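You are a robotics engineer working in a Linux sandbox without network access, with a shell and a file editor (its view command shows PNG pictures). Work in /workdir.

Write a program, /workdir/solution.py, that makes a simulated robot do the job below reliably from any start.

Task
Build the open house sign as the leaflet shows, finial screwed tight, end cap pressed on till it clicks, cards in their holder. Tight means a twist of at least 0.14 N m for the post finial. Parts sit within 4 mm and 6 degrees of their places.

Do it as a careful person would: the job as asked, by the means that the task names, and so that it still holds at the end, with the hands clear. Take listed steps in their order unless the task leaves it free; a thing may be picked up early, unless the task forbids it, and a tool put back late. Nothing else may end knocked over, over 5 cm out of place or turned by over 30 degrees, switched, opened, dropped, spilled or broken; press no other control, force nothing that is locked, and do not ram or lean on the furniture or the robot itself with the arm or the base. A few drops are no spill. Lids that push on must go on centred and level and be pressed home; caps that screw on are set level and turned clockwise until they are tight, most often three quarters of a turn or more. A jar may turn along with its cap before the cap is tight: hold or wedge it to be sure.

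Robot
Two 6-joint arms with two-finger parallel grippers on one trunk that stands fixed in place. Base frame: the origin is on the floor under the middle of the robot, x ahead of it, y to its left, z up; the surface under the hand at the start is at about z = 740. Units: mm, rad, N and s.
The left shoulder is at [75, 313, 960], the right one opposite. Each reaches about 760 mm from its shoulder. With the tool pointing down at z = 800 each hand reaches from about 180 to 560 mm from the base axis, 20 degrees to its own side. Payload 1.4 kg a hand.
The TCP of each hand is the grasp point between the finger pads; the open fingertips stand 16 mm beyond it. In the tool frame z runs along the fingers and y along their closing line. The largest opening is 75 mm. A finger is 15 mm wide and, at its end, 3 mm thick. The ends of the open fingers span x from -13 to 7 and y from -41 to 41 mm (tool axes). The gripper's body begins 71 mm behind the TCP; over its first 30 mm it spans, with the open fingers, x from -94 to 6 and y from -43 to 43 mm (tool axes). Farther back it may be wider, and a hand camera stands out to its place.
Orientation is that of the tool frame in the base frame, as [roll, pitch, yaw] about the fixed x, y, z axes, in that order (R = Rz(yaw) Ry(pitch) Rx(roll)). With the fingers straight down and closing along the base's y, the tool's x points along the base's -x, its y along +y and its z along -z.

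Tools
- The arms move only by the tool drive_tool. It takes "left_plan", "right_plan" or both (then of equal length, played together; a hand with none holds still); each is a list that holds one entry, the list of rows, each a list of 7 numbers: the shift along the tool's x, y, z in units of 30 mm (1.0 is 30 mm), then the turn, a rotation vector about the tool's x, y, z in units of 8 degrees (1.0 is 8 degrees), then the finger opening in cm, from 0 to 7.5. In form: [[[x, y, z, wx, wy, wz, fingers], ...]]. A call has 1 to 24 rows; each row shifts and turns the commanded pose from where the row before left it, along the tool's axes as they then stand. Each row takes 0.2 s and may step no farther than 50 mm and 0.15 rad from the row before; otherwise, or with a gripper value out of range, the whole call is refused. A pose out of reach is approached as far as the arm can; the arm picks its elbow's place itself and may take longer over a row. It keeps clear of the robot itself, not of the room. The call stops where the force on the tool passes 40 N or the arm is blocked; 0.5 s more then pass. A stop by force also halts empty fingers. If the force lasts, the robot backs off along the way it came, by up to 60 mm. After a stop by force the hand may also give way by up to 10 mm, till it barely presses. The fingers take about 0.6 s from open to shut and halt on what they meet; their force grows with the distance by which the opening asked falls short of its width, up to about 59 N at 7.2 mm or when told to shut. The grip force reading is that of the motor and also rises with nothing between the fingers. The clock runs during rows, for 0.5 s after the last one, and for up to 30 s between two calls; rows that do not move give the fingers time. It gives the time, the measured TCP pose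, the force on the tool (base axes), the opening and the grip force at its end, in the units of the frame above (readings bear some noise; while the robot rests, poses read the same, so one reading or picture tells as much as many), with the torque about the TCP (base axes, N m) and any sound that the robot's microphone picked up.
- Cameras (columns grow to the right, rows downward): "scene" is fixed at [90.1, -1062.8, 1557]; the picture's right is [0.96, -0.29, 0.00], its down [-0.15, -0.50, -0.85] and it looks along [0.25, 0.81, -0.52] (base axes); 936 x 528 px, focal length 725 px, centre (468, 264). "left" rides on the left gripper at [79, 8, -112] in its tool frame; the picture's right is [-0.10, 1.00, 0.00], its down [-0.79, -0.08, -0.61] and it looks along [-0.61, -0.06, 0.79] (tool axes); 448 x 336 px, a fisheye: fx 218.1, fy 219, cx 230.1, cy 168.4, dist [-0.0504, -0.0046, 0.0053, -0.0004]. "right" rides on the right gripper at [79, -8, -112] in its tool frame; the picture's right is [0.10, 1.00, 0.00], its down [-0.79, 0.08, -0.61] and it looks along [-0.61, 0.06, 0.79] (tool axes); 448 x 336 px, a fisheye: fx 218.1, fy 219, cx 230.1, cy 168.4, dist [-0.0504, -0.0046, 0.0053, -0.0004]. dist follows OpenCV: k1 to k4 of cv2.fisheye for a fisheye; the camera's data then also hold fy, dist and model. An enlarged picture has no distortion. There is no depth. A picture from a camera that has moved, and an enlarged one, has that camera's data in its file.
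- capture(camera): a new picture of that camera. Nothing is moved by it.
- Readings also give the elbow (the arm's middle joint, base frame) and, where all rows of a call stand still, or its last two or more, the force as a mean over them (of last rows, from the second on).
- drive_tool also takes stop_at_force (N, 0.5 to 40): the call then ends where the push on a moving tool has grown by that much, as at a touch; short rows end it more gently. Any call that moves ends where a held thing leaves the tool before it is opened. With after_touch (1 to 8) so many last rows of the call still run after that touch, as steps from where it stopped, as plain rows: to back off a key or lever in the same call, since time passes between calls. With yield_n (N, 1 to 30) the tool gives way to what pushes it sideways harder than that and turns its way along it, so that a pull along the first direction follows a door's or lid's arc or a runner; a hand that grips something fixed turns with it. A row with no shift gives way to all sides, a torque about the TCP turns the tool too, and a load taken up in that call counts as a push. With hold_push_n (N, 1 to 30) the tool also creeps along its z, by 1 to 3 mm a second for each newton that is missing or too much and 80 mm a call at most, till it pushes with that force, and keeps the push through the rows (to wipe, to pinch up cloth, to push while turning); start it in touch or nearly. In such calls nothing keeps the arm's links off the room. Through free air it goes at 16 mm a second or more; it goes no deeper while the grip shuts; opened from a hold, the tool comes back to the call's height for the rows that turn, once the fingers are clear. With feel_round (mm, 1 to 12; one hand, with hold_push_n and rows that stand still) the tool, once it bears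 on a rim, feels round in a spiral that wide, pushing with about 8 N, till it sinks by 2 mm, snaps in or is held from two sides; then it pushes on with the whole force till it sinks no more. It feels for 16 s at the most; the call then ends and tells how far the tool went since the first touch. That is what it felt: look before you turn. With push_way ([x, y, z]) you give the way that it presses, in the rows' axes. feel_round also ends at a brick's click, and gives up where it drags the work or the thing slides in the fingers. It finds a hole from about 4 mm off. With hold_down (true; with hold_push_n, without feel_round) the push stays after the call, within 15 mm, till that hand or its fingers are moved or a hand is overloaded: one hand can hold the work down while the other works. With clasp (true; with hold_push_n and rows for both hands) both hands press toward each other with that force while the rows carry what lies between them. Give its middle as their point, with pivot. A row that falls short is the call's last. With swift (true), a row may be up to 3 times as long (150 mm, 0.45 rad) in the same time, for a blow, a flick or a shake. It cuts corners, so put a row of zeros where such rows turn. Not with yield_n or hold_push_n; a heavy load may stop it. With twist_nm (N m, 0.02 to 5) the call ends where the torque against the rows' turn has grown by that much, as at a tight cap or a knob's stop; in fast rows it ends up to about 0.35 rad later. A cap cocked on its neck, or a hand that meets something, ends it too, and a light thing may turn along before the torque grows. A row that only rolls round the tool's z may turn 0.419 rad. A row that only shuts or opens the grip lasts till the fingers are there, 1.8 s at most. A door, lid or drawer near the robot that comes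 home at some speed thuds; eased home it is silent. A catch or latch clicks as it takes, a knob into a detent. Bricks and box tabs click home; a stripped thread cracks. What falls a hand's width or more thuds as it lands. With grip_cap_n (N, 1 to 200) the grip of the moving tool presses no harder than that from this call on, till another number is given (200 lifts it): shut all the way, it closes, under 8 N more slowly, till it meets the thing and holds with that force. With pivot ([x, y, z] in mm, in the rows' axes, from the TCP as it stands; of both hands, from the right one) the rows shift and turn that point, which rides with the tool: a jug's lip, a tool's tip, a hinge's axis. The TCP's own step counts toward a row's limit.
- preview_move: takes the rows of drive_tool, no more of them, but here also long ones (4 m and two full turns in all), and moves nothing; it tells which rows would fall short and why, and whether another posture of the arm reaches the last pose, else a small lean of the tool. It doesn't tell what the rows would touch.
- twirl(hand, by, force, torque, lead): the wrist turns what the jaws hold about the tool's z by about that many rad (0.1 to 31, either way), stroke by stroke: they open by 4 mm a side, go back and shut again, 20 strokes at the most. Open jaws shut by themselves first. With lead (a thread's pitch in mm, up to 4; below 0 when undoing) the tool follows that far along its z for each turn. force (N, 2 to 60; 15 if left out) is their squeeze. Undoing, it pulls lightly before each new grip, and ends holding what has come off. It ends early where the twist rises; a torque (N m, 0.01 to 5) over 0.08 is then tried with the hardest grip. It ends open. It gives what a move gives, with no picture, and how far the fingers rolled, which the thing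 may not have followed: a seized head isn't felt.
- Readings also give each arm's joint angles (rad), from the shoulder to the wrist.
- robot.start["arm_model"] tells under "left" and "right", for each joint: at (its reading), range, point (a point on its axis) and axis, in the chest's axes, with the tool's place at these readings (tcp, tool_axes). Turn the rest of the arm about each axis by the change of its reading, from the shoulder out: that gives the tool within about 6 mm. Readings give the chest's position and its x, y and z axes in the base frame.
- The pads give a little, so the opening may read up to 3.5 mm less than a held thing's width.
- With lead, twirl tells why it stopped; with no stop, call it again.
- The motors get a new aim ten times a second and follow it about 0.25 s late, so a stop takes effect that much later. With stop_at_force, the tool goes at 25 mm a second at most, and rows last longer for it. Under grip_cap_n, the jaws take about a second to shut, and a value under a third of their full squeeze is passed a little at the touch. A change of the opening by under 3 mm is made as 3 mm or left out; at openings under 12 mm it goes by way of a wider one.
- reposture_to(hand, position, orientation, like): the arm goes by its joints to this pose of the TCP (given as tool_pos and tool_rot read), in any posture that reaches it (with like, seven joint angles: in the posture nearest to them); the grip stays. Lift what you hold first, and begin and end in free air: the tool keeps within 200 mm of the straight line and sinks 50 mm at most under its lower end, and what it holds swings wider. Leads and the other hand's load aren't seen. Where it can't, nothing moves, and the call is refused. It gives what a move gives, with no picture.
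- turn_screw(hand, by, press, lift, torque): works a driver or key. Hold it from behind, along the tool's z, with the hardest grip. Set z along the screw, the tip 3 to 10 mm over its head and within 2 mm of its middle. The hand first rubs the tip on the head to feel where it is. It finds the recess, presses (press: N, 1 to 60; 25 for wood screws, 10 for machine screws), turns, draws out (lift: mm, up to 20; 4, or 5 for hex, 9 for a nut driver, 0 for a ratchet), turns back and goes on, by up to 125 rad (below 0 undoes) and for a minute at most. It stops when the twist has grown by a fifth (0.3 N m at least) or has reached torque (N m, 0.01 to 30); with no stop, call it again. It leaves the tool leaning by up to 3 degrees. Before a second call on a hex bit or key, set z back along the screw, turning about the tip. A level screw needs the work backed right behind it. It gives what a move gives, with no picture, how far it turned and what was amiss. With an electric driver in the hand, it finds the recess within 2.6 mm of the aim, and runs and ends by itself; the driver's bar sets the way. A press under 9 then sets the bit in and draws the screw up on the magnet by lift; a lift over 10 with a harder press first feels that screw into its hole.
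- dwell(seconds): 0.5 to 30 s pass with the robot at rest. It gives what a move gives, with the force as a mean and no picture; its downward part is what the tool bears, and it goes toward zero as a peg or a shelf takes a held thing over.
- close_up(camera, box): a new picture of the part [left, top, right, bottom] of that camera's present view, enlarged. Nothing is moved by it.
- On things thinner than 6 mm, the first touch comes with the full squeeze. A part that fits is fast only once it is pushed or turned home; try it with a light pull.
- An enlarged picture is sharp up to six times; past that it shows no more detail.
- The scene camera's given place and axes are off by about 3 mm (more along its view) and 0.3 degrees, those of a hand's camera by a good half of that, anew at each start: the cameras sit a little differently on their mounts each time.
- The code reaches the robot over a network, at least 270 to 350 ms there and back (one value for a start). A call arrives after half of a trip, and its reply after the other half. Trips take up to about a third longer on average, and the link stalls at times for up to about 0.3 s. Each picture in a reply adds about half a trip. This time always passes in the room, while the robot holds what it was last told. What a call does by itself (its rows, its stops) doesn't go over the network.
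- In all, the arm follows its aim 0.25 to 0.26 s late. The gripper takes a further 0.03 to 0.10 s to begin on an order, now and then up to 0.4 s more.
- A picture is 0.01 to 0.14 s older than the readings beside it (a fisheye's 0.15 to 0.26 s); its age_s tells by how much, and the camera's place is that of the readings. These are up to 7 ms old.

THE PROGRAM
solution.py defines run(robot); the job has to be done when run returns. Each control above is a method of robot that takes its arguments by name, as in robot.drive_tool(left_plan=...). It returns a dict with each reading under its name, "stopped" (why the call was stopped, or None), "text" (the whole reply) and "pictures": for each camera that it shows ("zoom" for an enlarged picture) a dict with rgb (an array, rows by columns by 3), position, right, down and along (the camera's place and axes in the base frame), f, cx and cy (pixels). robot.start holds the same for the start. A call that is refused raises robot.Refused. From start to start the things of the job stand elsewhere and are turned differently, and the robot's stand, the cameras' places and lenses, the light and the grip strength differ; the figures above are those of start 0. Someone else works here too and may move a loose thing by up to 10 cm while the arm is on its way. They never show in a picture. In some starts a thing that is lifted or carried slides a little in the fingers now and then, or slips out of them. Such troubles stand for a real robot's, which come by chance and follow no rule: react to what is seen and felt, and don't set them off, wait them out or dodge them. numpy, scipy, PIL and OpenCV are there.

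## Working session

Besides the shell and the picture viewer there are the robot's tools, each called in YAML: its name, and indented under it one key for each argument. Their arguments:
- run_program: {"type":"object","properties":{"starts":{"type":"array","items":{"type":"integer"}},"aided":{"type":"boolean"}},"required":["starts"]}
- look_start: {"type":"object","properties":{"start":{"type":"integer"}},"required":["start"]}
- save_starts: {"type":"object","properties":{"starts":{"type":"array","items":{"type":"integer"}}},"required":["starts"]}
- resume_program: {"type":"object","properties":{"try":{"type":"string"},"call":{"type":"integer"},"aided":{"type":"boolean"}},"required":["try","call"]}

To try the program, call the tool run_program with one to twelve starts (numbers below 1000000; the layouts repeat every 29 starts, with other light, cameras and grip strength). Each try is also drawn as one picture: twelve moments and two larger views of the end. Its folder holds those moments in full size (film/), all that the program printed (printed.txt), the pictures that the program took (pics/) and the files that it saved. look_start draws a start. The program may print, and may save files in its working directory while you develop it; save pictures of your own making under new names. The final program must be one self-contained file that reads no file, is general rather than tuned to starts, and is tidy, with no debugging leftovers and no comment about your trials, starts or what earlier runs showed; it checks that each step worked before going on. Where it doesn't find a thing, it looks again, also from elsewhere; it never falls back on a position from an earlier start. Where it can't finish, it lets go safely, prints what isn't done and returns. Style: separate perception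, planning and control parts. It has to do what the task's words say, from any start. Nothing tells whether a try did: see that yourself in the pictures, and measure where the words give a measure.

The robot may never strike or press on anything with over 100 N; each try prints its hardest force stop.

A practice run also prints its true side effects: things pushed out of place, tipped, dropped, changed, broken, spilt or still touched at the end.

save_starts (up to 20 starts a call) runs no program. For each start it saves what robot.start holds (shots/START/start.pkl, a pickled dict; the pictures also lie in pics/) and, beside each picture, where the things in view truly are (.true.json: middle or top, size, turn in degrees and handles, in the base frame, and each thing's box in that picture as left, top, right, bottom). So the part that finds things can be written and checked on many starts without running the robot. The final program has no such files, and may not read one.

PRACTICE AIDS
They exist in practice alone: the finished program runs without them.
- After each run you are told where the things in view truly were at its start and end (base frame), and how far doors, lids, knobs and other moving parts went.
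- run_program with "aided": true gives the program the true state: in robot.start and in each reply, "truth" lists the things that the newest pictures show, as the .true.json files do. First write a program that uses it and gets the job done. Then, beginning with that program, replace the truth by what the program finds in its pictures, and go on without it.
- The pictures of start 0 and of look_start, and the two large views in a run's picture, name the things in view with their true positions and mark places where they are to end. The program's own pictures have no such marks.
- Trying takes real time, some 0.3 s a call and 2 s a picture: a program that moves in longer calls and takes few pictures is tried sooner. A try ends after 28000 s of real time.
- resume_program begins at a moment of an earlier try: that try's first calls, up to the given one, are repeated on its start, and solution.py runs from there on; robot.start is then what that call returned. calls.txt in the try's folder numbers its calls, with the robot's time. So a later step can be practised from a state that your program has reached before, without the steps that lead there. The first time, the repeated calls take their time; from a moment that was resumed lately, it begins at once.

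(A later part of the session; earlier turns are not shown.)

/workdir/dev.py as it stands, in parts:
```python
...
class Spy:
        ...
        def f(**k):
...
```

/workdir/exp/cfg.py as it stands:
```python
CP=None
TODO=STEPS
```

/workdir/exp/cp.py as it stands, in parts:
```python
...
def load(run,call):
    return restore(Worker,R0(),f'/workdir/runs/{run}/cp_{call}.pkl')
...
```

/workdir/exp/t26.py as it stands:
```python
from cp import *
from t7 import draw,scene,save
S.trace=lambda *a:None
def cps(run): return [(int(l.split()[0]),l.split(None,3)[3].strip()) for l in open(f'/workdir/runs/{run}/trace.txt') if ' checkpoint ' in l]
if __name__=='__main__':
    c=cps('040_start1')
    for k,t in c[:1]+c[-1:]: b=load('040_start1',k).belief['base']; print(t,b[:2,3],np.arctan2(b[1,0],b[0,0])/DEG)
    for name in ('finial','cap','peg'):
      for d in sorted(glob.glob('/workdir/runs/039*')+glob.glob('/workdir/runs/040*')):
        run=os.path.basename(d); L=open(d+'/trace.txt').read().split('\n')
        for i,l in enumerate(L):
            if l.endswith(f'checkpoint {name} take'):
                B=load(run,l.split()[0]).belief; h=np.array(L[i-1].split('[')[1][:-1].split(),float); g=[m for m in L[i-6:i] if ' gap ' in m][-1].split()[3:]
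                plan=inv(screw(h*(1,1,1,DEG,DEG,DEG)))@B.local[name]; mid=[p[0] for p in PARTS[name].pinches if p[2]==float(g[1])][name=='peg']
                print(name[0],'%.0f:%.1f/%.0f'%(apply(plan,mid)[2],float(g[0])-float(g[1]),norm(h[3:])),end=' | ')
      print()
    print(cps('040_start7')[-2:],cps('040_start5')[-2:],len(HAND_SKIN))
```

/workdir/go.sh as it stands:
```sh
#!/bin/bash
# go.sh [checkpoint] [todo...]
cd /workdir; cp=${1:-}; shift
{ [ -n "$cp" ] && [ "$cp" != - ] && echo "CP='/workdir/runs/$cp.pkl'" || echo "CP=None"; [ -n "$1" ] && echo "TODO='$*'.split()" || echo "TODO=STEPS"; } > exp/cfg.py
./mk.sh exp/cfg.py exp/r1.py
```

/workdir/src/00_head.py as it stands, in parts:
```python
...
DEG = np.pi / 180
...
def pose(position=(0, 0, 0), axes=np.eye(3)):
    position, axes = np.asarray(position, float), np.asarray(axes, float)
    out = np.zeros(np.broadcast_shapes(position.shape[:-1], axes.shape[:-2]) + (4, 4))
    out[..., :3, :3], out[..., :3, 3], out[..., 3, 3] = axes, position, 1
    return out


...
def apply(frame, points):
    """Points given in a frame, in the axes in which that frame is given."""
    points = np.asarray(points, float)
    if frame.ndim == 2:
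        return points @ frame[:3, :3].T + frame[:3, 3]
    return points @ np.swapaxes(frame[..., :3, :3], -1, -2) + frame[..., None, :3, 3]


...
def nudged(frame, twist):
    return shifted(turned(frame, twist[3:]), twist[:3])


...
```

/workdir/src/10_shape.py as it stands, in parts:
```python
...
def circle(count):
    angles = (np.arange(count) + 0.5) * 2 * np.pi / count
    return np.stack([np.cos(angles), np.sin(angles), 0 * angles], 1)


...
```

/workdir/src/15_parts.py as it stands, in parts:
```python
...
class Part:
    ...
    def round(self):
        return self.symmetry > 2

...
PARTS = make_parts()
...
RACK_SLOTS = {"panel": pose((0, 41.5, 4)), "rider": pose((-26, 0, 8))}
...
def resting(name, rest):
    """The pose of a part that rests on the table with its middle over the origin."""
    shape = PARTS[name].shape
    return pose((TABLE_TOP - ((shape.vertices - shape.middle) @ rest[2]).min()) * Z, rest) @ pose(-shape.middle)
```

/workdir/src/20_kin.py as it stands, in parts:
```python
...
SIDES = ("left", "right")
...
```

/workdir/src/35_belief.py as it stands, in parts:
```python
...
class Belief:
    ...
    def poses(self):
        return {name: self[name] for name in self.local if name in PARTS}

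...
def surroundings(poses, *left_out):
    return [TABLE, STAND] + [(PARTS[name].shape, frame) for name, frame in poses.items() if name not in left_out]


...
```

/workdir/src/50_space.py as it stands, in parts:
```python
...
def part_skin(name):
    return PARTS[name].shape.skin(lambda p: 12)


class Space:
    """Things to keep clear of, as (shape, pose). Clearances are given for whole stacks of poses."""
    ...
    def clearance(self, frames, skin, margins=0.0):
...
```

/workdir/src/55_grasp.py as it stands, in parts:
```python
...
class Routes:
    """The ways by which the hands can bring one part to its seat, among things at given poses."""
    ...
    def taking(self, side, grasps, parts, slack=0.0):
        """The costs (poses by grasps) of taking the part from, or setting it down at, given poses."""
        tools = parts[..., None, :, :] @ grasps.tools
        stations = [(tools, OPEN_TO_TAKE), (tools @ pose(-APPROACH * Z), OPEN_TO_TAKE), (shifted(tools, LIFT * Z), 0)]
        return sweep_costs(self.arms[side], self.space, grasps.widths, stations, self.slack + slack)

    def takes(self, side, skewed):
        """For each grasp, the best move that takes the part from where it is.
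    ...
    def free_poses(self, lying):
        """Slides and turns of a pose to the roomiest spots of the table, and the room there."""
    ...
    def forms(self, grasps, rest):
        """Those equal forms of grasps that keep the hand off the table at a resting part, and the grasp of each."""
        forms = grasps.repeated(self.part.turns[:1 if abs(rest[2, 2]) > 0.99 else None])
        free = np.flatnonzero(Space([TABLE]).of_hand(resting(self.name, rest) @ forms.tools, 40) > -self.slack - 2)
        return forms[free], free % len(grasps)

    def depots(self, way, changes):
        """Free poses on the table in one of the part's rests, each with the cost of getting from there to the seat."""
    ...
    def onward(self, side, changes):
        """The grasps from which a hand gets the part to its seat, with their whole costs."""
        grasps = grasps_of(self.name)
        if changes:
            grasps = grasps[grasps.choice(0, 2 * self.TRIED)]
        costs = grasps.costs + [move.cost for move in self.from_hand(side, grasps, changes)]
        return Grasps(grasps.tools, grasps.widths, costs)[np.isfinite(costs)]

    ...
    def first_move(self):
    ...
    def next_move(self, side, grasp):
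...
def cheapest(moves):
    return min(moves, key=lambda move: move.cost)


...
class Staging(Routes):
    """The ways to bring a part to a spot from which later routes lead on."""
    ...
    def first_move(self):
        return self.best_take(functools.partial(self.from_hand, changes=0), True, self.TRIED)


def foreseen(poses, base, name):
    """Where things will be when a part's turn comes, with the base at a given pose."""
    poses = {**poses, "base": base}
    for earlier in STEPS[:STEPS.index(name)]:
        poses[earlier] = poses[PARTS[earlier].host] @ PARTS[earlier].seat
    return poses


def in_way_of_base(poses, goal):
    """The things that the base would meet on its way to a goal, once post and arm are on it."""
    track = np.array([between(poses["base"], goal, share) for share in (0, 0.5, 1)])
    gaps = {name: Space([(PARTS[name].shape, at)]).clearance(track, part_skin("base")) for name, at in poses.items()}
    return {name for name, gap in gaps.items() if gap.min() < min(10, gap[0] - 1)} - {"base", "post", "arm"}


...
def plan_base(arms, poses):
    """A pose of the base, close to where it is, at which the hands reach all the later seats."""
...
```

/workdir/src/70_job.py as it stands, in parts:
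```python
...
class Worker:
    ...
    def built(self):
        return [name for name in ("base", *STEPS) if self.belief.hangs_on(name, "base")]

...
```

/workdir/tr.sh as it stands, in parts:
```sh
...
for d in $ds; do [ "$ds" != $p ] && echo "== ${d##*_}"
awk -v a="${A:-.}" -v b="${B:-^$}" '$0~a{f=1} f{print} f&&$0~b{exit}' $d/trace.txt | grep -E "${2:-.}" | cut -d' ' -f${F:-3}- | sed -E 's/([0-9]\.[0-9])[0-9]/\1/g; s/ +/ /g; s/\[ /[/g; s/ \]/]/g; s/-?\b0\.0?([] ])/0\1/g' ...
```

```bash
cd /workdir && grep -H "FETCHED" runs/*/trace.txt | sed 's/runs\///; s/\/trace.txt//' | awk '{print $1,$4,$5}' | tr '\n' ';'; echo; cat exp/mock.py | head -80; cat ms.sh tr.sh
```

```text
040_start4:125 post True;040_start4:288 arm True;040_start4:370 cards False;040_start4:483 finial True;040_start8:133 rider False;
"""offline stand-in: python3 exp/mock.py layout [eyes] [parts...]"""
import sys,os,pickle,json,glob,types; sys.path.insert(0,os.environ.get('SOL','/workdir'))
import solution as S
from solution import *
dense=functools.cache(lambda n:PARTS[n].shape.skin(lambda p:2))
S.Glide.aside=property(lambda g:norm(g.miss(g.depth))*(g.depth<-1 or g.part is None))
class Mock:
    class Refused(Exception): pass
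    def __init__(s,k):
        s.start=pickle.load(open(f'/workdir/shots/{k}/start.pkl','rb')); tr={}
        for f in glob.glob(f'/workdir/shots/{k}/pics/*.true.json'):
            j=json.load(open(f))
            for t in (j if isinstance(j,list) else j['things']):
                if t['name'] in NAMES: tr[NAMES[t['name']]]=t
        s.start['truth']=list(tr.values()); s.W={n:true_pose(t) for n,t in tr.items()}
        if 'leaflet' not in s.W: s.W['leaflet']=pickle.load(open('/workdir/exp/leaf.pkl','rb')).get(k,s.W['base']@pose((250,285,-740))@resting('leaflet',UPRIGHT))
        s.B=RobotBelief(s.start); s.K={h:Kinematics(h,s.start) for h in SIDES}; s.r={k:v for k,v in s.start.items() if k not in('pictures','truth')}
        s.aim={h:s.K[h].tool(s.B.q[h]) for h in SIDES}; s.held={}; s.posting=set(); s.note=''; s.n=0; s.events={}; s.turn=0
        s.tone={c:Picture(d).table_tone for c,d in s.start['pictures'].items()}
    def reply(s,stop=None):
        s.n+=1
        if s.n in s.events: s.events.pop(s.n)(s)
        out={**s.r,'stopped':stop,'text':'chest axes'+s.note}; s.note=''; return out
    def setq(s,h):
        K=s.K[h]; q=K.solve(s.aim[h])[0]; r=np.zeros(7); r[K.READ_INDEX]=q*K.signs+K.READ_ZERO
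        s.r[h+'_joint angles']=r.tolist(); s.B.read(s.r)
        if h in s.held: n,g=s.held[h]; s.W[n]=s.B[h]@g
    def reposture_to(s,hand,position,orientation,like):
        s.aim[hand]=pose(position,Rotation.from_euler('xyz',orientation).as_matrix()); s.setq(hand); return s.reply()
    def dwell(s,seconds): return s.reply()
    def seat(s,n): return s.W[n] if n=='base' else s.seat(PARTS[n].host)@PARTS[n].seat
    def drive_tool(s,**k):
        stop=None
        for h in SIDES:
            if h+'_plan' not in k: continue
            rows=np.array(k[h+'_plan'][0]); assert len(rows)<=24 and norm(rows[:,:3]).max()*30<50 and norm(rows[:,3:6]).max()*8*DEG<.15
            if s.turn>20 and 'twist_nm' in k: rows=rows[:1]
            for r in rows: s.aim[h]=s.aim[h]@screw(r[:6]*np.r_[30,30,30,[8*DEG]*3])
            f0=s.W['finial']; T0=s.B[h]; s.setq(h); o=rows[-1,6]*10; T=s.B[h]
            if o>1 or h in s.held: s.posting.discard(h)
            if h in s.posting and len(k)<3 and 'left_plan' not in k or h in s.posting and 'right_plan' not in k:
                b0=s.W['base']; D=nudged(b0,difference(T@inv(T0)@b0,b0)*(1,1,0,0,0,1))@inv(b0)
                for n in [n for n in s.W if n=='base' or PARTS[n].host and norm((s.seat(n)-s.W[n])[:3,3])<30]: s.W[n]=D@s.W[n]
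            if h in s.held and o>s.r[h+'_finger_gap']+.5:
                n=s.held.pop(h)[0]
                if not(PARTS[n].host and norm((s.seat(n)-s.W[n])[:3,3])<30): s.W[n]=shifted(s.W[n],Z*(740-apply(s.W[n],PARTS[n].shape.vertices)[:,2].min()))
                else:
                    s.W[n]=max(s.seat(n)@PARTS[n].turns,key=lambda e:(e*s.W[n])[:3,:3].sum())
                    if n=='finial': s.W[n]=shifted(s.W[n],max(0,3-s.turn/6.28)*Z)
            if h not in s.held:
                was=s.r[h+'_finger_gap']; s.r[h+'_finger_gap']=o
                for n,F in s.W.items() if o<1 else ():
                    if n in('leaflet','base','rack') or h in s.held or norm((F-T)[:3,3])>250: continue
                    P=apply(inv(T)@F,dense(n)); P=P[(P[:,0]<6)&(P[:,0]>P[:,2]-21)&(P[:,2]>-6)&(P[:,2]<16)&(abs(P[:,1])<was/2+2),1]
                    if len(P):
                        if not PARTS[n].round and not(n=='post' and F[2,2]>.9):
                            L=max((g*F[:3,:3]@p[1] for p in PARTS[n].pinches for g in(1,-1)),key=lambda l:l@T[:3,1]); F=turned(F,swing(L,T[:3,1]),T[:3,3])
                            P=apply(inv(T)@F,dense(n)); P=P[(P[:,0]<6)&(P[:,0]>P[:,2]-21)&(P[:,2]>-6)&(P[:,2]<16)&(abs(P[:,1])<was/2+2),1]
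                        s.r[h+'_finger_gap']=np.ptp(P)-.5
                        if n!='post' or F[2,2]<.9 or F[2,3]>755: s.held[h]=(n,inv(T)@F)
                        else: s.posting.add(h)
            n=s.held.get(h,[0])[0]
            if n=='cap' and norm((s.seat(n)-s.W[n])[:3,3])<14: s.note='\nheard: snap'
            if n=='finial' and norm((s.seat(n)-s.W[n])[:3,3])<8:
                s.turn-=difference(s.W[n],f0)[5]
                if s.turn>20 and 'twist_nm' in k: stop='the torque grew'
        s.B.read(s.r); return s.reply(stop)
    def render(s,camera,d,F):
        p=Picture(d); h,w=p.rgb.shape[:2]; px=np.stack(np.meshgrid(np.arange(0,w,2)+.5,np.arange(0,h,2)+.5),-1)
        things=surroundings(s.W)+[b for x in SIDES for b in s.B.bodies(x,x!=camera)]
        paint=cast([(a,inv(F)@b) for a,b in things],p.rays(px).reshape(-1,3))[1].reshape(px.shape[:2])
        t=PALETTE[:,:2]+s.tone[camera][:2]; t[ANY]=t[BLACK]; c=np.c_[np.exp(t[:,0]),np.ones(10),np.exp(t[:,1])]; c*=(np.array([1,1.6,.45,1,1,.5,.7,.3,1.2,.3])*105/c.mean(1))[:,None]
        return {**d,'rgb':cv2.GaussianBlur(cv2.resize(c[paint],(w,h)),(0,0),.8)}
    def capture(s,camera): return {'text':'','pictures':{camera:s.render(camera,s.start['pictures'][camera],s.B[camera+' camera'])}}
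    def close_up(s,camera,box):
        L=Picture(s.start['pictures'][camera]); r=L.rays(np.reshape(box,(2,2))); r=r[:,:2]/r[:,2:]; f=448/np.abs(r[1]-r[0]).max(); c=224-f*r.mean(0)
        return {'text':'','pictures':{'zoom':s.render(camera,dict(rgb=np.full((448,448,3),99),f=f,cx=c[0],cy=c[1]),s.B[camera+' camera'])}}
def oracle(m):
    def follow(e,views,names,*a,**k):
        n=names[0]; B=e.belief; T=max(m.W[n]@PARTS[n].turns,key=lambda x:(x*B[n])[:3,:3].sum())
#!/bin/bash
# ms.sh prefix: one line per try with its troubles
for d in $(ls -dv /workdir/runs/$1*); do echo "${d##*/} $(tail -1 $d/trace.txt | cut -d' ' -f2) $(grep -c PLACED $d/trace.txt) $(grep -E 'END|TROUBLE' $d/trace.txt | cut -d' ' -f3- | sed -E 's/TROUBLE (the )?//; s/no way is found to bring the (.*) to its place/NOWAY \1/; s/a move was stopped.*(left the tool).*/DROP/; s/a move was stopped.*(limit).*/FORCE/' | uniq -c | sed -E 's/^ *1 //; s/^ *//' | tr '\n' '|' | cut -c1-${W:-230})"; done
#!/bin/bash
# tr.sh run [pattern]   (exact run name, else prefix; env F first field, W width, T tail, A/B = awk from/to patterns)
p=/workdir/runs/${1%/}; if [ -d $p ]; then ds=$p; else ds=$(ls -dv $p*); fi
for d in $ds; do [ "$ds" != $p ] && echo "== ${d##*_}"
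awk -v a="${A:-.}" -v b="${B:-^$}" '$0~a{f=1} f{print} f&&$0~b{exit}' $d/trace.txt | grep -E "${2:-.}" | cut -d' ' -f${F:-3}- | sed -E 's/([0-9]\.[0-9])[0-9]/\1/g; s/ +/ /g; s/\[ /[/g; s/ \]/]/g; s/-?\b0\.0?([] ])/0\1/g' | cut -c1-${W:-150} | tail -${T:-1000}; done 2>&1 | head -${H:-120}
```

View /workdir/shots/22/pics/000_scene.png

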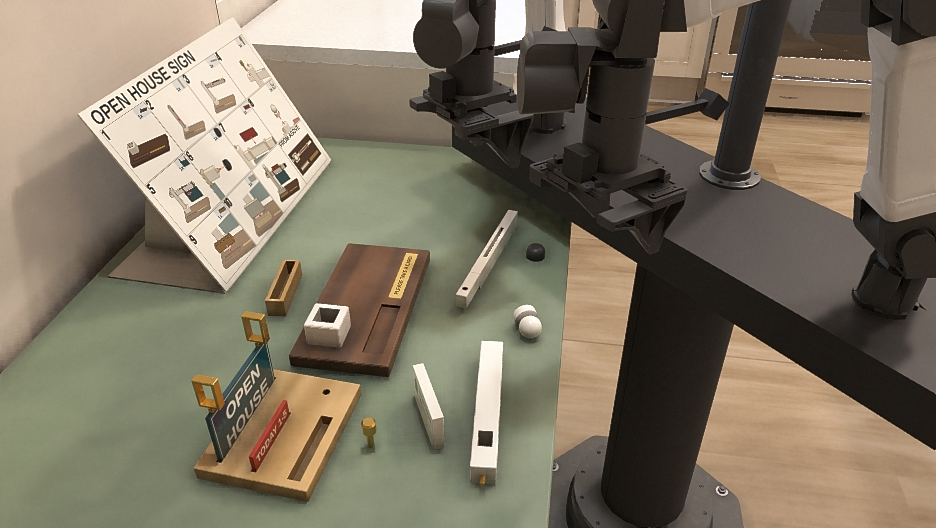

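```bash
cd /workdir && cat exp/t52.py | head -30; sed -n 80,130p exp/mock.py
```

```text
from t26 import *
import time
for run in ('mock22','mock21'):
  c=[c for c,t in cps(run) if t=='cap installed'][0]
  w=load(run,c); B=w.belief; P=B.poses(); t=time.time()
  for d in ((0,0),(-40,0),(-28,28),(0,40),(0,-40),(-28,-28),(-60,60),(-90,0)):
    row=[]
    for yaw in (-45,-24,-12,0,12,24):
        R=nudged(P['rack'],np.r_[d,0,0,0,yaw*DEG]); r=Routes('rider',B.arms,{**P,'rack':R,'rider':R@RACK_SLOTS['rider']})
        cs=[np.array([m.cost for m in r.takes(s,True)]) for s in SIDES]
        row.append(' '.join('%4.1f/%-2d'%(c.min(),np.isfinite(c).sum()) if np.isfinite(c).any() else '   -   ' for c in cs))
    print(run,'%9s'%str(d),' | '.join(row))
  print(time.time()-t)
        n=names[0]; B=e.belief; T=max(m.W[n]@PARTS[n].turns,key=lambda x:(x*B[n])[:3,:3].sum())
        if norm((T-B[n])[:3,3])>20: return False
        B.local[n]=inv(B[B.parent[n]])@T; return True
    def find(e,n,*a,**k): e.belief.put(n,m.W[n],spread(1,1)); return True
    Worker.check_sign=lambda w,v,strict=True:[follow(w.eyes,v,[n]) for n in w.built][0]
    Worker.check_held=lambda w,n,h,v:follow(w.eyes,v,[n])
    Eyes.is_misread=lambda *a:False; Eyes.follow=follow; Eyes.find=find; Eyes.overview=Eyes.whole=lambda e,c:e.view_of(c,e.lenses[c]); Eyes.close=lambda *a:[]
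if __name__=='__main__':
    k=int(sys.argv[1]); a=sys.argv[2:]; m=Mock(k); d=f'/workdir/runs/mock{k}'; os.makedirs(d,exist_ok=True); os.chdir(d)
    if a[:1]==['eyes']: a=a[1:]
    else: oracle(m)
    S.TODO=a or STEPS; S.CP=None
    if os.environ.get('EV'): exec(os.environ['EV'])
    oi=Trouble.__init__; oc=Worker.__init__; W=[]
    def ci(w,r): oc(w,r); W.append(w)
    def ti(t,*a):
        oi(t,*a); W.append(0)
        if len(W)<4: pickle.dump((W[0].belief,W[0].built,S.DEV.get('fp')),open(f'tb{len(W)-1}.pkl','wb'))
    fp=S.find_path
    def fp2(*a): S.DEV['fp']=a; return fp(*a)
    Worker.__init__=ci; Trouble.__init__=ti; S.find_path=fp2
    S.run(m)
```

```bash
cd /workdir && ./go.sh - && cd exp && cat > t53.py <<'E'
from t26 import *
import time
PARTS['panel'].steady=(np.inf,6,6)
for run in ('mock22','mock21'):
  c=[c for c,t in cps(run) if t=='surveyed'][0]
  w=load(run,c); B=w.belief; P=B.poses(); t=time.time(); print(list(P))
  base=plan_base(B.arms,P)
  later=Routes('panel',B.arms,foreseen(P,base,'panel'),surroundings(P,'panel'))
  m=later.first_move(); print('later',m.side,m.cost,time.time()-t)
  S=Staging(later,P); m=S.first_move(); print('staging',m.side,m.cost,m.grasp and m.grasp.widths,time.time()-t)
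  if np.isfinite(m.cost):
    n=S.next_move(m.side,m.grasp); print(n.kind,n.cost,n.part)
  for way in (1,2): print(len(later.depots(way,0)[1]), later.depots(way,0)[1].min(initial=99), later.depots(way,1)[1].min(initial=99))
  Q={k:v for k,v in P.items() if k!='panel'}
  later=Routes('rider',B.arms,foreseen(P,base,'rider'),surroundings(Q,'rider'))
  m=later.first_move(); print('rider later',m.side,m.cost,time.time()-t)
  for PP in (P,Q):
    S=Staging(later,PP); m=S.first_move(); print('rider staging',m.side,m.cost,time.time()-t)
E
python3 t53.py
```

```text
['base', 'bench', 'rack', 'leaflet', 'panel', 'rider', 'holder', 'arm', 'post', 'cards', 'finial', 'cap', 'peg']
later right 5.698036754711863 66.2907326221466
staging None inf None 67.45338368415833
0 99.0 99.0
0 99.0 99.0
rider later None inf 74.11183595657349
rider staging None inf 74.19074130058289
rider staging None inf 74.26495289802551
['base', 'bench', 'rack', 'leaflet', 'panel', 'rider', 'holder', 'arm', 'post', 'cards', 'finial', 'cap', 'peg']
later left 14.690746267042467 65.78682255744934
staging None inf None 65.99673366546631
0 99.0 99.0
0 99.0 99.0
rider later left 27.024143005087602 81.6173005104065
rider staging None inf 81.70627546310425
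rider staging right 25.62695409804043 81.83265113830566
```

```bash
cd /workdir/exp && cat > t53.py <<'E'
from t26 import *
import time
PARTS['panel'].steady=(np.inf,6,6)
for run,d in (('mock22',(-42,0,21)),):
  c=[c for c,t in cps(run) if t=='surveyed'][0]
  w=load(run,c); B=w.belief; P=B.poses(); t=time.time(); print({k:v[:2,3].round() for k,v in P.items()})
  base=nudged(P['base'],np.r_[d[:2],0,0,0,d[2]*DEG])
  later=Routes('panel',B.arms,foreseen(P,base,'panel'),surroundings(P,'panel'))
  for way in (1,2):
    rest=PARTS['panel'].rests[way]
    parts,clear=later.free_poses(resting('panel',rest)); print(len(parts),np.unique(apply(parts,[PARTS['panel'].shape.middle])[:,0,:2].round(),axis=0).tolist())
    for side in SIDES:
      for ch in (0,1):
        on=later.onward(side,ch); f=later.forms(on,rest)[0]; print(side,ch,len(on),len(f),np.unique(f.widths), f.costs.min(initial=99), later.taking(side,f,parts).min(initial=99) if len(f) and len(parts) else None)
  Q={k:v for k,v in P.items() if k!='panel'}
  later=Routes('rider',B.arms,foreseen(P,base,'rider'),surroundings(Q,'rider'))
  print('rider depots',len(later.depots(0,0)[1]),later.depots(0,0)[1].min(initial=99))
  for PP in (P,Q):
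   for slack in (0,2):
    S=Routes('rider',B.arms,PP,slack=slack)
    for side in SIDES:
      cs=np.array([m.cost for m in S.takes(side,True)]); print(side,slack,np.isfinite(cs).sum(),cs.min())
E
python3 t53.py
```

```text
{'base': array([ 491., -173.]), 'bench': array([ 491., -173.]), 'rack': array([681., -30.]), 'leaflet': array([ 516., -552.]), 'panel': array([709., -62.]), 'rider': array([701., -13.]), 'holder': array([ 569., -272.]), 'arm': array([ 339., -124.]), 'post': array([409.,   7.]), 'cards': array([536.,  51.]), 'finial': array([320.,   5.]), 'cap': array([ 214., -135.]), 'peg': array([609.,  44.])}
0 []
left 0 10 0 [] 99.0 None
left 1 67 0 [] 99.0 None
right 0 59 0 [] 99.0 None
right 1 60 0 [] 99.0 None
0 []
left 0 10 10 [37.] 19.58079079694658 None
left 1 67 0 [] 99.0 None
right 0 59 0 [] 99.0 None
right 1 60 0 [] 99.0 None
rider depots 24 6.026484826568047
left 0 0 inf
right 0 0 inf
left 2 0 inf
right 2 0 inf
left 0 0 inf
right 0 0 inf
left 2 0 inf
right 2 0 inf
```

```bash
cd /workdir && cat src/50_space.py
```

```text
# ======================================================================================
# Planning: free space
# ======================================================================================

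AMPLE = 25.0  # clearances are not measured beyond this


def make_hand_skin():
    """Points on the hand, how each moves with the opening, and how far each is from the fingertips."""
    def from_tip(points):
        return norm(points - FINGERTIP * Z)

    skins = [(shape.skin(lambda p: min(3 + 0.17 * from_tip(p), 13 if p[2] > -72 else 40)), side)
             for side, shape in [*FINGERS.items(), (0, PALM), (0, CAMERA_BOOM)]]
    points = np.vstack([skin for skin, _ in skins])
    return points, np.vstack([np.tile(side * Y / 2, (len(skin), 1)) for skin, side in skins]), from_tip(points)


HAND_SKIN, HAND_SLIDE, HAND_LEVERS = make_hand_skin()
LIMB_SKINS = {link: shape.skin(lambda p: 55) for link, shape in LIMBS.items()}
LIMB_SKINS[1] = LIMB_SKINS[1][LIMB_SKINS[1][:, 2] > 150]
SLENDER_SKINS = {part.shape: part.shape.skin(lambda p: 16) for part in PARTS.values() if part.host}


@functools.cache
def part_skin(name):
    return PARTS[name].shape.skin(lambda p: 12)


class Space:
    """Things to keep clear of, as (shape, pose). Clearances are given for whole stacks of poses."""

    def __init__(self, things):
        self.things = [(shape, inv(frame).astype(np.float32)) for shape, frame in things]
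        self.slender = [(SLENDER_SKINS[shape], frame) for shape, frame in things if shape in SLENDER_SKINS]

    def clearance(self, frames, skin, margins=0.0):
        least, margins = np.full(len(frames), AMPLE), np.broadcast_to(margins, len(skin))
        middle = (skin.min(0) + skin.max(0)) / 2
        radius = (norm(skin - middle) + margins).max()
        frames, skin = frames.astype(np.float32), skin.astype(np.float32)
        for shape, back in self.things:
            local = back @ frames
            outside = np.abs(apply(local, [middle])[:, 0] - shape.middle) - (shape.high - shape.middle)
            near = np.flatnonzero((norm(np.maximum(outside, 0)) < radius + least) & (least > -AMPLE))
            if len(near):
                points = local[near, :3, :3] @ skin.T + local[near, :3, 3:]
                outside = np.maximum(points - shape.high[:, None], shape.low[:, None] - points).max(1)
                which, point = np.nonzero(outside - margins < least[near, None])
                if len(which):
                    np.minimum.at(least, near[which], shape.distance(points[which, :, point]) - margins[point])
        return least

    def of_bulk(self, frames, shape, margin):
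        """The clearance of a bulky body from those things that might pass between the points of its skin."""
        body, backs = Space([(shape, pose())]), inv(frames)
        return [body.clearance(backs @ frame, skin, margin) for skin, frame in self.slender]

    def of_hand(self, tools, gap, sway=0.04):
        """The clearance of a hand that may be turned by an angle about its fingertips."""
        return np.min([self.clearance(tools, HAND_SKIN + gap * HAND_SLIDE, sway * HAND_LEVERS),
                       *self.of_bulk(tools, PALM, 100 * sway), *self.of_bulk(tools, CAMERA_BOOM, 140 * sway)], 0)

    def of_limbs(self, frames):
        return np.min([*(self.clearance(frames[link], skin, 8.0) for link, skin in LIMB_SKINS.items()),
                       *self.of_bulk(frames[2], LIMBS[2], 8.0), *self.of_bulk(frames[3], LIMBS[3], 8.0)], 0)

    def of_arm(self, arm, q, gap, load=None):
        """The clearance of a whole arm, also from itself; a load is (part, pose in the tool's frame)."""
        frames = arm.frames(q)
        found, outermost = [self.of_limbs(frames), self.of_hand(frames[-1], gap)], HAND_SKIN[HAND_SKIN[:, 0] > 60]
        if load:
            carried = apply(load[1], part_skin(load[0]))
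            found, outermost = found + [self.clearance(frames[-1], carried)], np.vstack([outermost, carried])
        found += [Space([(LIMBS[k], pose())]).clearance(inv(frames[k]) @ frames[-1], outermost) for k in (1, 2)]
        return np.min(found, 0)
```

```bash
cd /workdir && grep -n "def surroundings" -A14 src/*.py | cut -d- -f3- | cut -c1-200; cd exp; cat > t54.py <<'E'
from t26 import *
import time
run='mock22'
c=[c for c,t in cps(run) if t=='surveyed'][0]
w=load(run,c); B=w.belief; P=B.poses()
far=pose((3000,3000,740))
def test(tag,PP):
    out=[]
    for slack in (0,2):
      S=Routes('rider',B.arms,PP,slack=slack)
      for side in SIDES:
        cs=np.array([m.cost for m in S.takes(side,True)]); out.append('%s %d %.1f'%(side[0],np.isfinite(cs).sum(),cs.min()))
    print(tag,out)
test('all',P)
test('no panel',{**P,'panel':far})
for n in ('base','cards','peg','holder','post'): test('no panel, '+n,{**P,'panel':far,n:far})
test('none',{**{k:far for k in P},'rack':P['rack'],'rider':P['rider'],'bench':P['bench']})
for d in ((-30,-30),(-40,0),(0,-40),(-30,30),(0,40)):
  for yaw in (-25,-12,0,12,25):
    R=nudged(P['rack'],np.r_[d,0,0,0,yaw*DEG]); test(str((d,yaw,round(Space([(PARTS['base'].shape,P['base'])]).clearance(R[None],part_skin('rack'))[0]))),{**P,'rack':R,'rider':R@RACK_SLOTS['rider'],'panel':R@RACK_SLOTS['panel'],'peg':far,'cards':far})
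E
python3 t54.py
```

```text
src/35_belief.py:183:def surroundings(poses, *left_out):
    return [TABLE, STAND] + [(PARTS[name].shape, frame) for name, frame in poses.items() if name not in left_out]


def mark_evidence(belief, views, name, twin=np.eye(4)):
    """From -1 to 1: whether a part's print and openings show where they should, were it turned by a motion."""
    votes, at = [], belief[name] @ twin
    for view, (low, high) in itertools.product(views, MARKS[name]):
        frame = inv(belief[view.camera]) @ at
        grid = apply(frame, np.stack(np.meshgrid(*(np.arange(a, b + 1, 2.5) for a, b in zip(low, high))), -1).squeeze())
        pixels, spots = view.picture.project(grid), grid.reshape(-1, 3)
        free = cast(view.things(belief, {**belief.poses(), name: at}), unit(spots))[0] > norm(spots) - 1
        free = ndimage.binary_erosion(free.reshape(grid.shape[:2]) & view.picture.shows(pixels), np.ones((3, 3)), border_value=1)
        if free.mean() > 0.45 and abs(unit(spots[0]) @ frame[:3, :3] @ np.equal(low, high)) > 0.3:
            shades = np.where(free, tone(view.picture.colours(pixels))[..., 2], np.nan)
all ['l 0 inf', 'r 0 inf', 'l 0 inf', 'r 0 inf']
no panel ['l 0 inf', 'r 0 inf', 'l 0 inf', 'r 0 inf']
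no panel, base ['l 0 inf', 'r 4 3.6', 'l 0 inf', 'r 4 3.0']
no panel, cards ['l 0 inf', 'r 0 inf', 'l 0 inf', 'r 0 inf']
no panel, peg ['l 0 inf', 'r 0 inf', 'l 0 inf', 'r 0 inf']
no panel, holder ['l 0 inf', 'r 0 inf', 'l 0 inf', 'r 0 inf']
no panel, post ['l 0 inf', 'r 0 inf', 'l 0 inf', 'r 0 inf']
none ['l 0 inf', 'r 4 3.6', 'l 0 inf', 'r 4 3.0']
((-30, -30), -25, -6) ['l 0 inf', 'r 0 inf', 'l 0 inf', 'r 0 inf']
((-30, -30), -12, -6) ['l 0 inf', 'r 0 inf', 'l 0 inf', 'r 0 inf']
((-30, -30), 0, -6) ['l 0 inf', 'r 0 inf', 'l 0 inf', 'r 0 inf']
((-30, -30), 12, -6) ['l 0 inf', 'r 0 inf', 'l 0 inf', 'r 0 inf']
((-30, -30), 25, -5) ['l 0 inf', 'r 0 inf', 'l 0 inf', 'r 0 inf']
((-40, 0), -25, -1) ['l 0 inf', 'r 0 inf', 'l 0 inf', 'r 0 inf']
((-40, 0), -12, -1) ['l 0 inf', 'r 0 inf', 'l 0 inf', 'r 0 inf']
((-40, 0), 0, -3) ['l 0 inf', 'r 0 inf', 'l 0 inf', 'r 0 inf']
((-40, 0), 12, -3) ['l 0 inf', 'r 0 inf', 'l 0 inf', 'r 0 inf']
((-40, 0), 25, -5) ['l 0 inf', 'r 0 inf', 'l 0 inf', 'r 0 inf']
((0, -40), -25, -1) ['l 0 inf', 'r 0 inf', 'l 0 inf', 'r 0 inf']
((0, -40), -12, -1) ['l 0 inf', 'r 0 inf', 'l 0 inf', 'r 0 inf']
((0, -40), 0, -3) ['l 0 inf', 'r 0 inf', 'l 0 inf', 'r 0 inf']
((0, -40), 12, -3) ['l 0 inf', 'r 0 inf', 'l 0 inf', 'r 0 inf']
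((0, -40), 25, -5) ['l 0 inf', 'r 0 inf', 'l 0 inf', 'r 0 inf']
((-30, 30), -25, 4) ['l 0 inf', 'r 0 inf', 'l 0 inf', 'r 0 inf']
((-30, 30), -12, 11) ['l 0 inf', 'r 0 inf', 'l 0 inf', 'r 0 inf']
((-30, 30), 0, 21) ['l 0 inf', 'r 0 inf', 'l 0 inf', 'r 0 inf']
((-30, 30), 12, 17) ['l 0 inf', 'r 0 inf', 'l 0 inf', 'r 0 inf']
((-30, 30), 25, 7) ['l 0 inf', 'r 0 inf', 'l 0 inf', 'r 0 inf']
((0, 40), -25, 25) ['l 0 inf', 'r 0 inf', 'l 0 inf', 'r 0 inf']
((0, 40), -12, 25) ['l 0 inf', 'r 0 inf', 'l 0 inf', 'r 0 inf']
((0, 40), 0, 25) ['l 0 inf', 'r 0 inf', 'l 0 inf', 'r 0 inf']
((0, 40), 12, 25) ['l 0 inf', 'r 0 inf', 'l 0 inf', 'r 0 inf']
((0, 40), 25, 25) ['l 0 inf', 'r 0 inf', 'l 0 inf', 'r 0 inf']
```

```bash
cd /workdir/exp; cat > t55.py <<'E'
from t26 import *
import time,sys
run=sys.argv[1]
c=[c for c,t in cps(run) if t=='cap installed'][0]
w=load(run,c); B=w.belief; P=B.poses(); print({k:v[:2,3].round() for k,v in P.items() if k not in w.built[1:]})
L={k:v for k,v in P.items() if k not in w.built[1:]}
t=time.time()
for d in [np.zeros(3),*42*circle(8)]:
    row=[]
    for yaw in range(-24,25,8):
        g=nudged(P['bench'],np.r_[d,0,0,yaw*DEG]); met=in_way_of_base(L,g)
        r=Routes('rider',B.arms,foreseen(P,g,'rider'))
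        tk=min(cheapest(r.takes(s,True)).cost for s in SIDES)
        pl=min(r.onward(s,0).costs.min(initial=np.inf) for s in SIDES) if np.isfinite(tk) else np.nan
        row.append('%4.1f/%4.1f%-4s'%(tk,pl,''.join(m[0] for m in met)))
    print('%12s'%d[:2].round(),' '.join(row))
print(time.time()-t)
E
python3 t55.py mock22 > /tmp/a.txt & python3 t55.py mock21; wait; cat /tmp/a.txt
```

```text
{'base': array([ 449., -173.]), 'bench': array([ 491., -173.]), 'rack': array([668.,  40.]), 'leaflet': array([ 498., -584.]), 'rider': array([693.,  48.]), 'holder': array([ 235., -340.]), 'cards': array([404.,  29.]), 'finial': array([ 376., -408.])}
     [0. 0.]  7.3/ 1.6      7.3/ 1.7      7.3/ 1.7      7.6/ 1.7      inf/ nan      8.2/ 1.7      8.4/ 1.7    
   [39. 16.]  7.3/ 1.7r     7.3/ 1.7r     7.3/ 1.7r     7.3/ 1.7r     7.6/ 1.7r     inf/ nanr     inf/ nanr   
   [16. 39.]  7.3/ 1.7r     7.6/ 1.7r     8.7/ 1.7r     inf/ nanr     inf/ nanr     inf/ nanr     inf/ nanr   
 [-16.  39.]  7.6/ 1.6      inf/ nan      inf/ nan      inf/ nan      inf/ nan      inf/ nan      inf/ nan    
 [-39.  16.]  7.3/ 1.6      7.9/ 1.6      inf/ nan      8.5/ 1.7     11.9/ 1.7      inf/ nan      inf/ nan    
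 [-39. -16.]  7.3/ 1.6      7.3/ 1.6      7.6/ 1.6      7.3/ 1.7      7.3/ 1.7      7.3/ 1.7      7.3/ 1.7    
 [-16. -39.]  7.3/ 1.6      7.3/ 1.6      7.3/ 1.7      7.3/ 1.7      7.3/ 1.7      7.3/ 1.7      7.3/ 1.8    
 [ 16. -39.]  7.3/ 1.7      7.3/ 1.7      7.3/ 1.7      7.3/ 1.7      7.3/ 1.7      7.3/ 1.7      7.3/ 1.8    
 [ 39. -16.]  7.3/ 1.7      7.3/ 1.7      7.3/ 1.7      7.3/ 1.7      7.3/ 1.7      7.6/ 1.8      7.6/ 2.1    
20.396602869033813
{'base': array([ 450., -171.]), 'bench': array([ 491., -173.]), 'rack': array([681., -30.]), 'leaflet': array([ 516., -552.]), 'rider': array([701., -13.]), 'holder': array([ 569., -272.]), 'cards': array([536.,  51.]), 'finial': array([320.,   5.])}
     [0. 0.]  inf/ nan      inf/ nan      inf/ nan      inf/ nan      inf/ nan      inf/ nan      inf/ nan    
   [39. 16.]  inf/ nanr     inf/ nanr     inf/ nanr     inf/ nanr     inf/ nanr     inf/ nanrh    inf/ nanrh  
   [16. 39.]  inf/ nanr     inf/ nanr     inf/ nanr     inf/ nanr     inf/ nanrc    inf/ nanrc    inf/ nanrc  
 [-16.  39.]  inf/ nanr     inf/ nanr     inf/ nan      inf/ nanrc    inf/ nanr     inf/ nanr     inf/ nanr   
 [-39.  16.]  inf/ nan      inf/ nan      inf/ nan      inf/ nan      inf/ nan      inf/ nan      inf/ nan    
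 [-39. -16.]  inf/ nan      inf/ nan      inf/ nan      inf/ nan      inf/ nan      inf/ nan      inf/ nan    
 [-16. -39.]  inf/ nanh     inf/ nanh     inf/ nan      inf/ nan      inf/ nan      inf/ nan      inf/ nan    
 [ 16. -39.] 10.2/ 1.7h     inf/ nanh     inf/ nanh     inf/ nanh     inf/ nanh     inf/ nanh     inf/ nanh   
 [ 39. -16.]  inf/ nanrh    inf/ nanrh    inf/ nanrh    inf/ nanrh    inf/ nanrh    inf/ nanrh    inf/ nanrh  
8.117477893829346
```

```bash
cd /workdir/exp; sed -i 's/\[np.zeros(3),\*42\*circle(8)\]/[np.r_[x,y,0.] for x in (-80,-40,0,30) for y in (-30,-60,-90,-120)]/' t55.py; python3 t55.py mock22
```

```text
{'base': array([ 450., -171.]), 'bench': array([ 491., -173.]), 'rack': array([681., -30.]), 'leaflet': array([ 516., -552.]), 'rider': array([701., -13.]), 'holder': array([ 569., -272.]), 'cards': array([536.,  51.]), 'finial': array([320.,   5.])}
 [-80. -30.]  9.2/ 1.6      inf/ nan      inf/ nan      inf/ nan      inf/ nan      inf/ nan      5.4/ 1.7    
 [-80. -60.]  3.6/ 1.6      3.6/ 1.6      3.6/ 1.6      3.6/ 1.7      4.7/ 1.7      3.6/ 1.7      3.7/ 1.8    
 [-80. -90.]  3.6/ 1.6h     3.6/ 1.6h     3.6/ 1.6      3.6/ 1.7      3.6/ 1.7      3.6/ 1.7      3.6/ 1.8    
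[ -80. -120.]  3.6/ 1.6h     3.6/ 1.6h     3.6/ 1.7h     3.6/ 1.7      3.6/ 1.7      3.6/ 1.7      3.6/ 1.9    
 [-40. -30.]  inf/ nan      inf/ nan      inf/ nan      inf/ nan      inf/ nan      inf/ nan      inf/ nan    
 [-40. -60.]  7.6/ 1.6h     7.5/ 1.6h     inf/ nan      inf/ nan      inf/ nan      inf/ nan      inf/ nan    
 [-40. -90.]  3.6/ 1.6h     4.0/ 1.6h     3.6/ 1.7h     3.6/ 1.7h     7.3/ 1.7      6.9/ 1.7      8.7/ 1.8    
[ -40. -120.]  3.6/ 1.6h     3.6/ 1.6h     3.6/ 1.7h     3.6/ 1.7h     3.6/ 1.7h     3.6/ 1.8h     3.6/ 2.0    
 [  0. -30.]  inf/ nanh     inf/ nanh     inf/ nan      inf/ nan      inf/ nan      inf/ nan      inf/ nanh   
 [  0. -60.]  inf/ nanh     inf/ nanh     inf/ nanh     inf/ nanh     inf/ nanh     inf/ nanh     inf/ nanh   
 [  0. -90.]  7.3/ 1.6h     7.8/ 1.7h     7.6/ 1.7h     7.6/ 1.7h     8.4/ 1.7h     inf/ nanh     inf/ nanh   
[   0. -120.]  3.6/ 1.7h     5.0/ 1.7h     4.4/ 1.7h     3.6/ 1.7h     3.6/ 1.7h     3.6/ 1.9hl    3.6/ 2.4hl  
 [ 30. -30.] 13.2/ 1.7hr    inf/ nanh     inf/ nanh     inf/ nanh     inf/ nanh     inf/ nanhr    inf/ nanhr  
 [ 30. -60.]  inf/ nanh    10.0/ 1.7h     9.5/ 1.7h     inf/ nanh     inf/ nanh     inf/ nanh     inf/ nanh   
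 [ 30. -90.]  4.7/ 1.7h     8.5/ 1.7h     inf/ nanh     inf/ nanh    10.9/ 1.7h     inf/ nanhl    inf/ nanhl  
[  30. -120.]  3.6/ 1.7hl    3.6/ 1.7hl    5.6/ 1.7h     7.6/ 1.7h     6.0/ 1.8hl    4.9/ 2.0hl    6.3/ 3.3hl  
26.706136226654053
```

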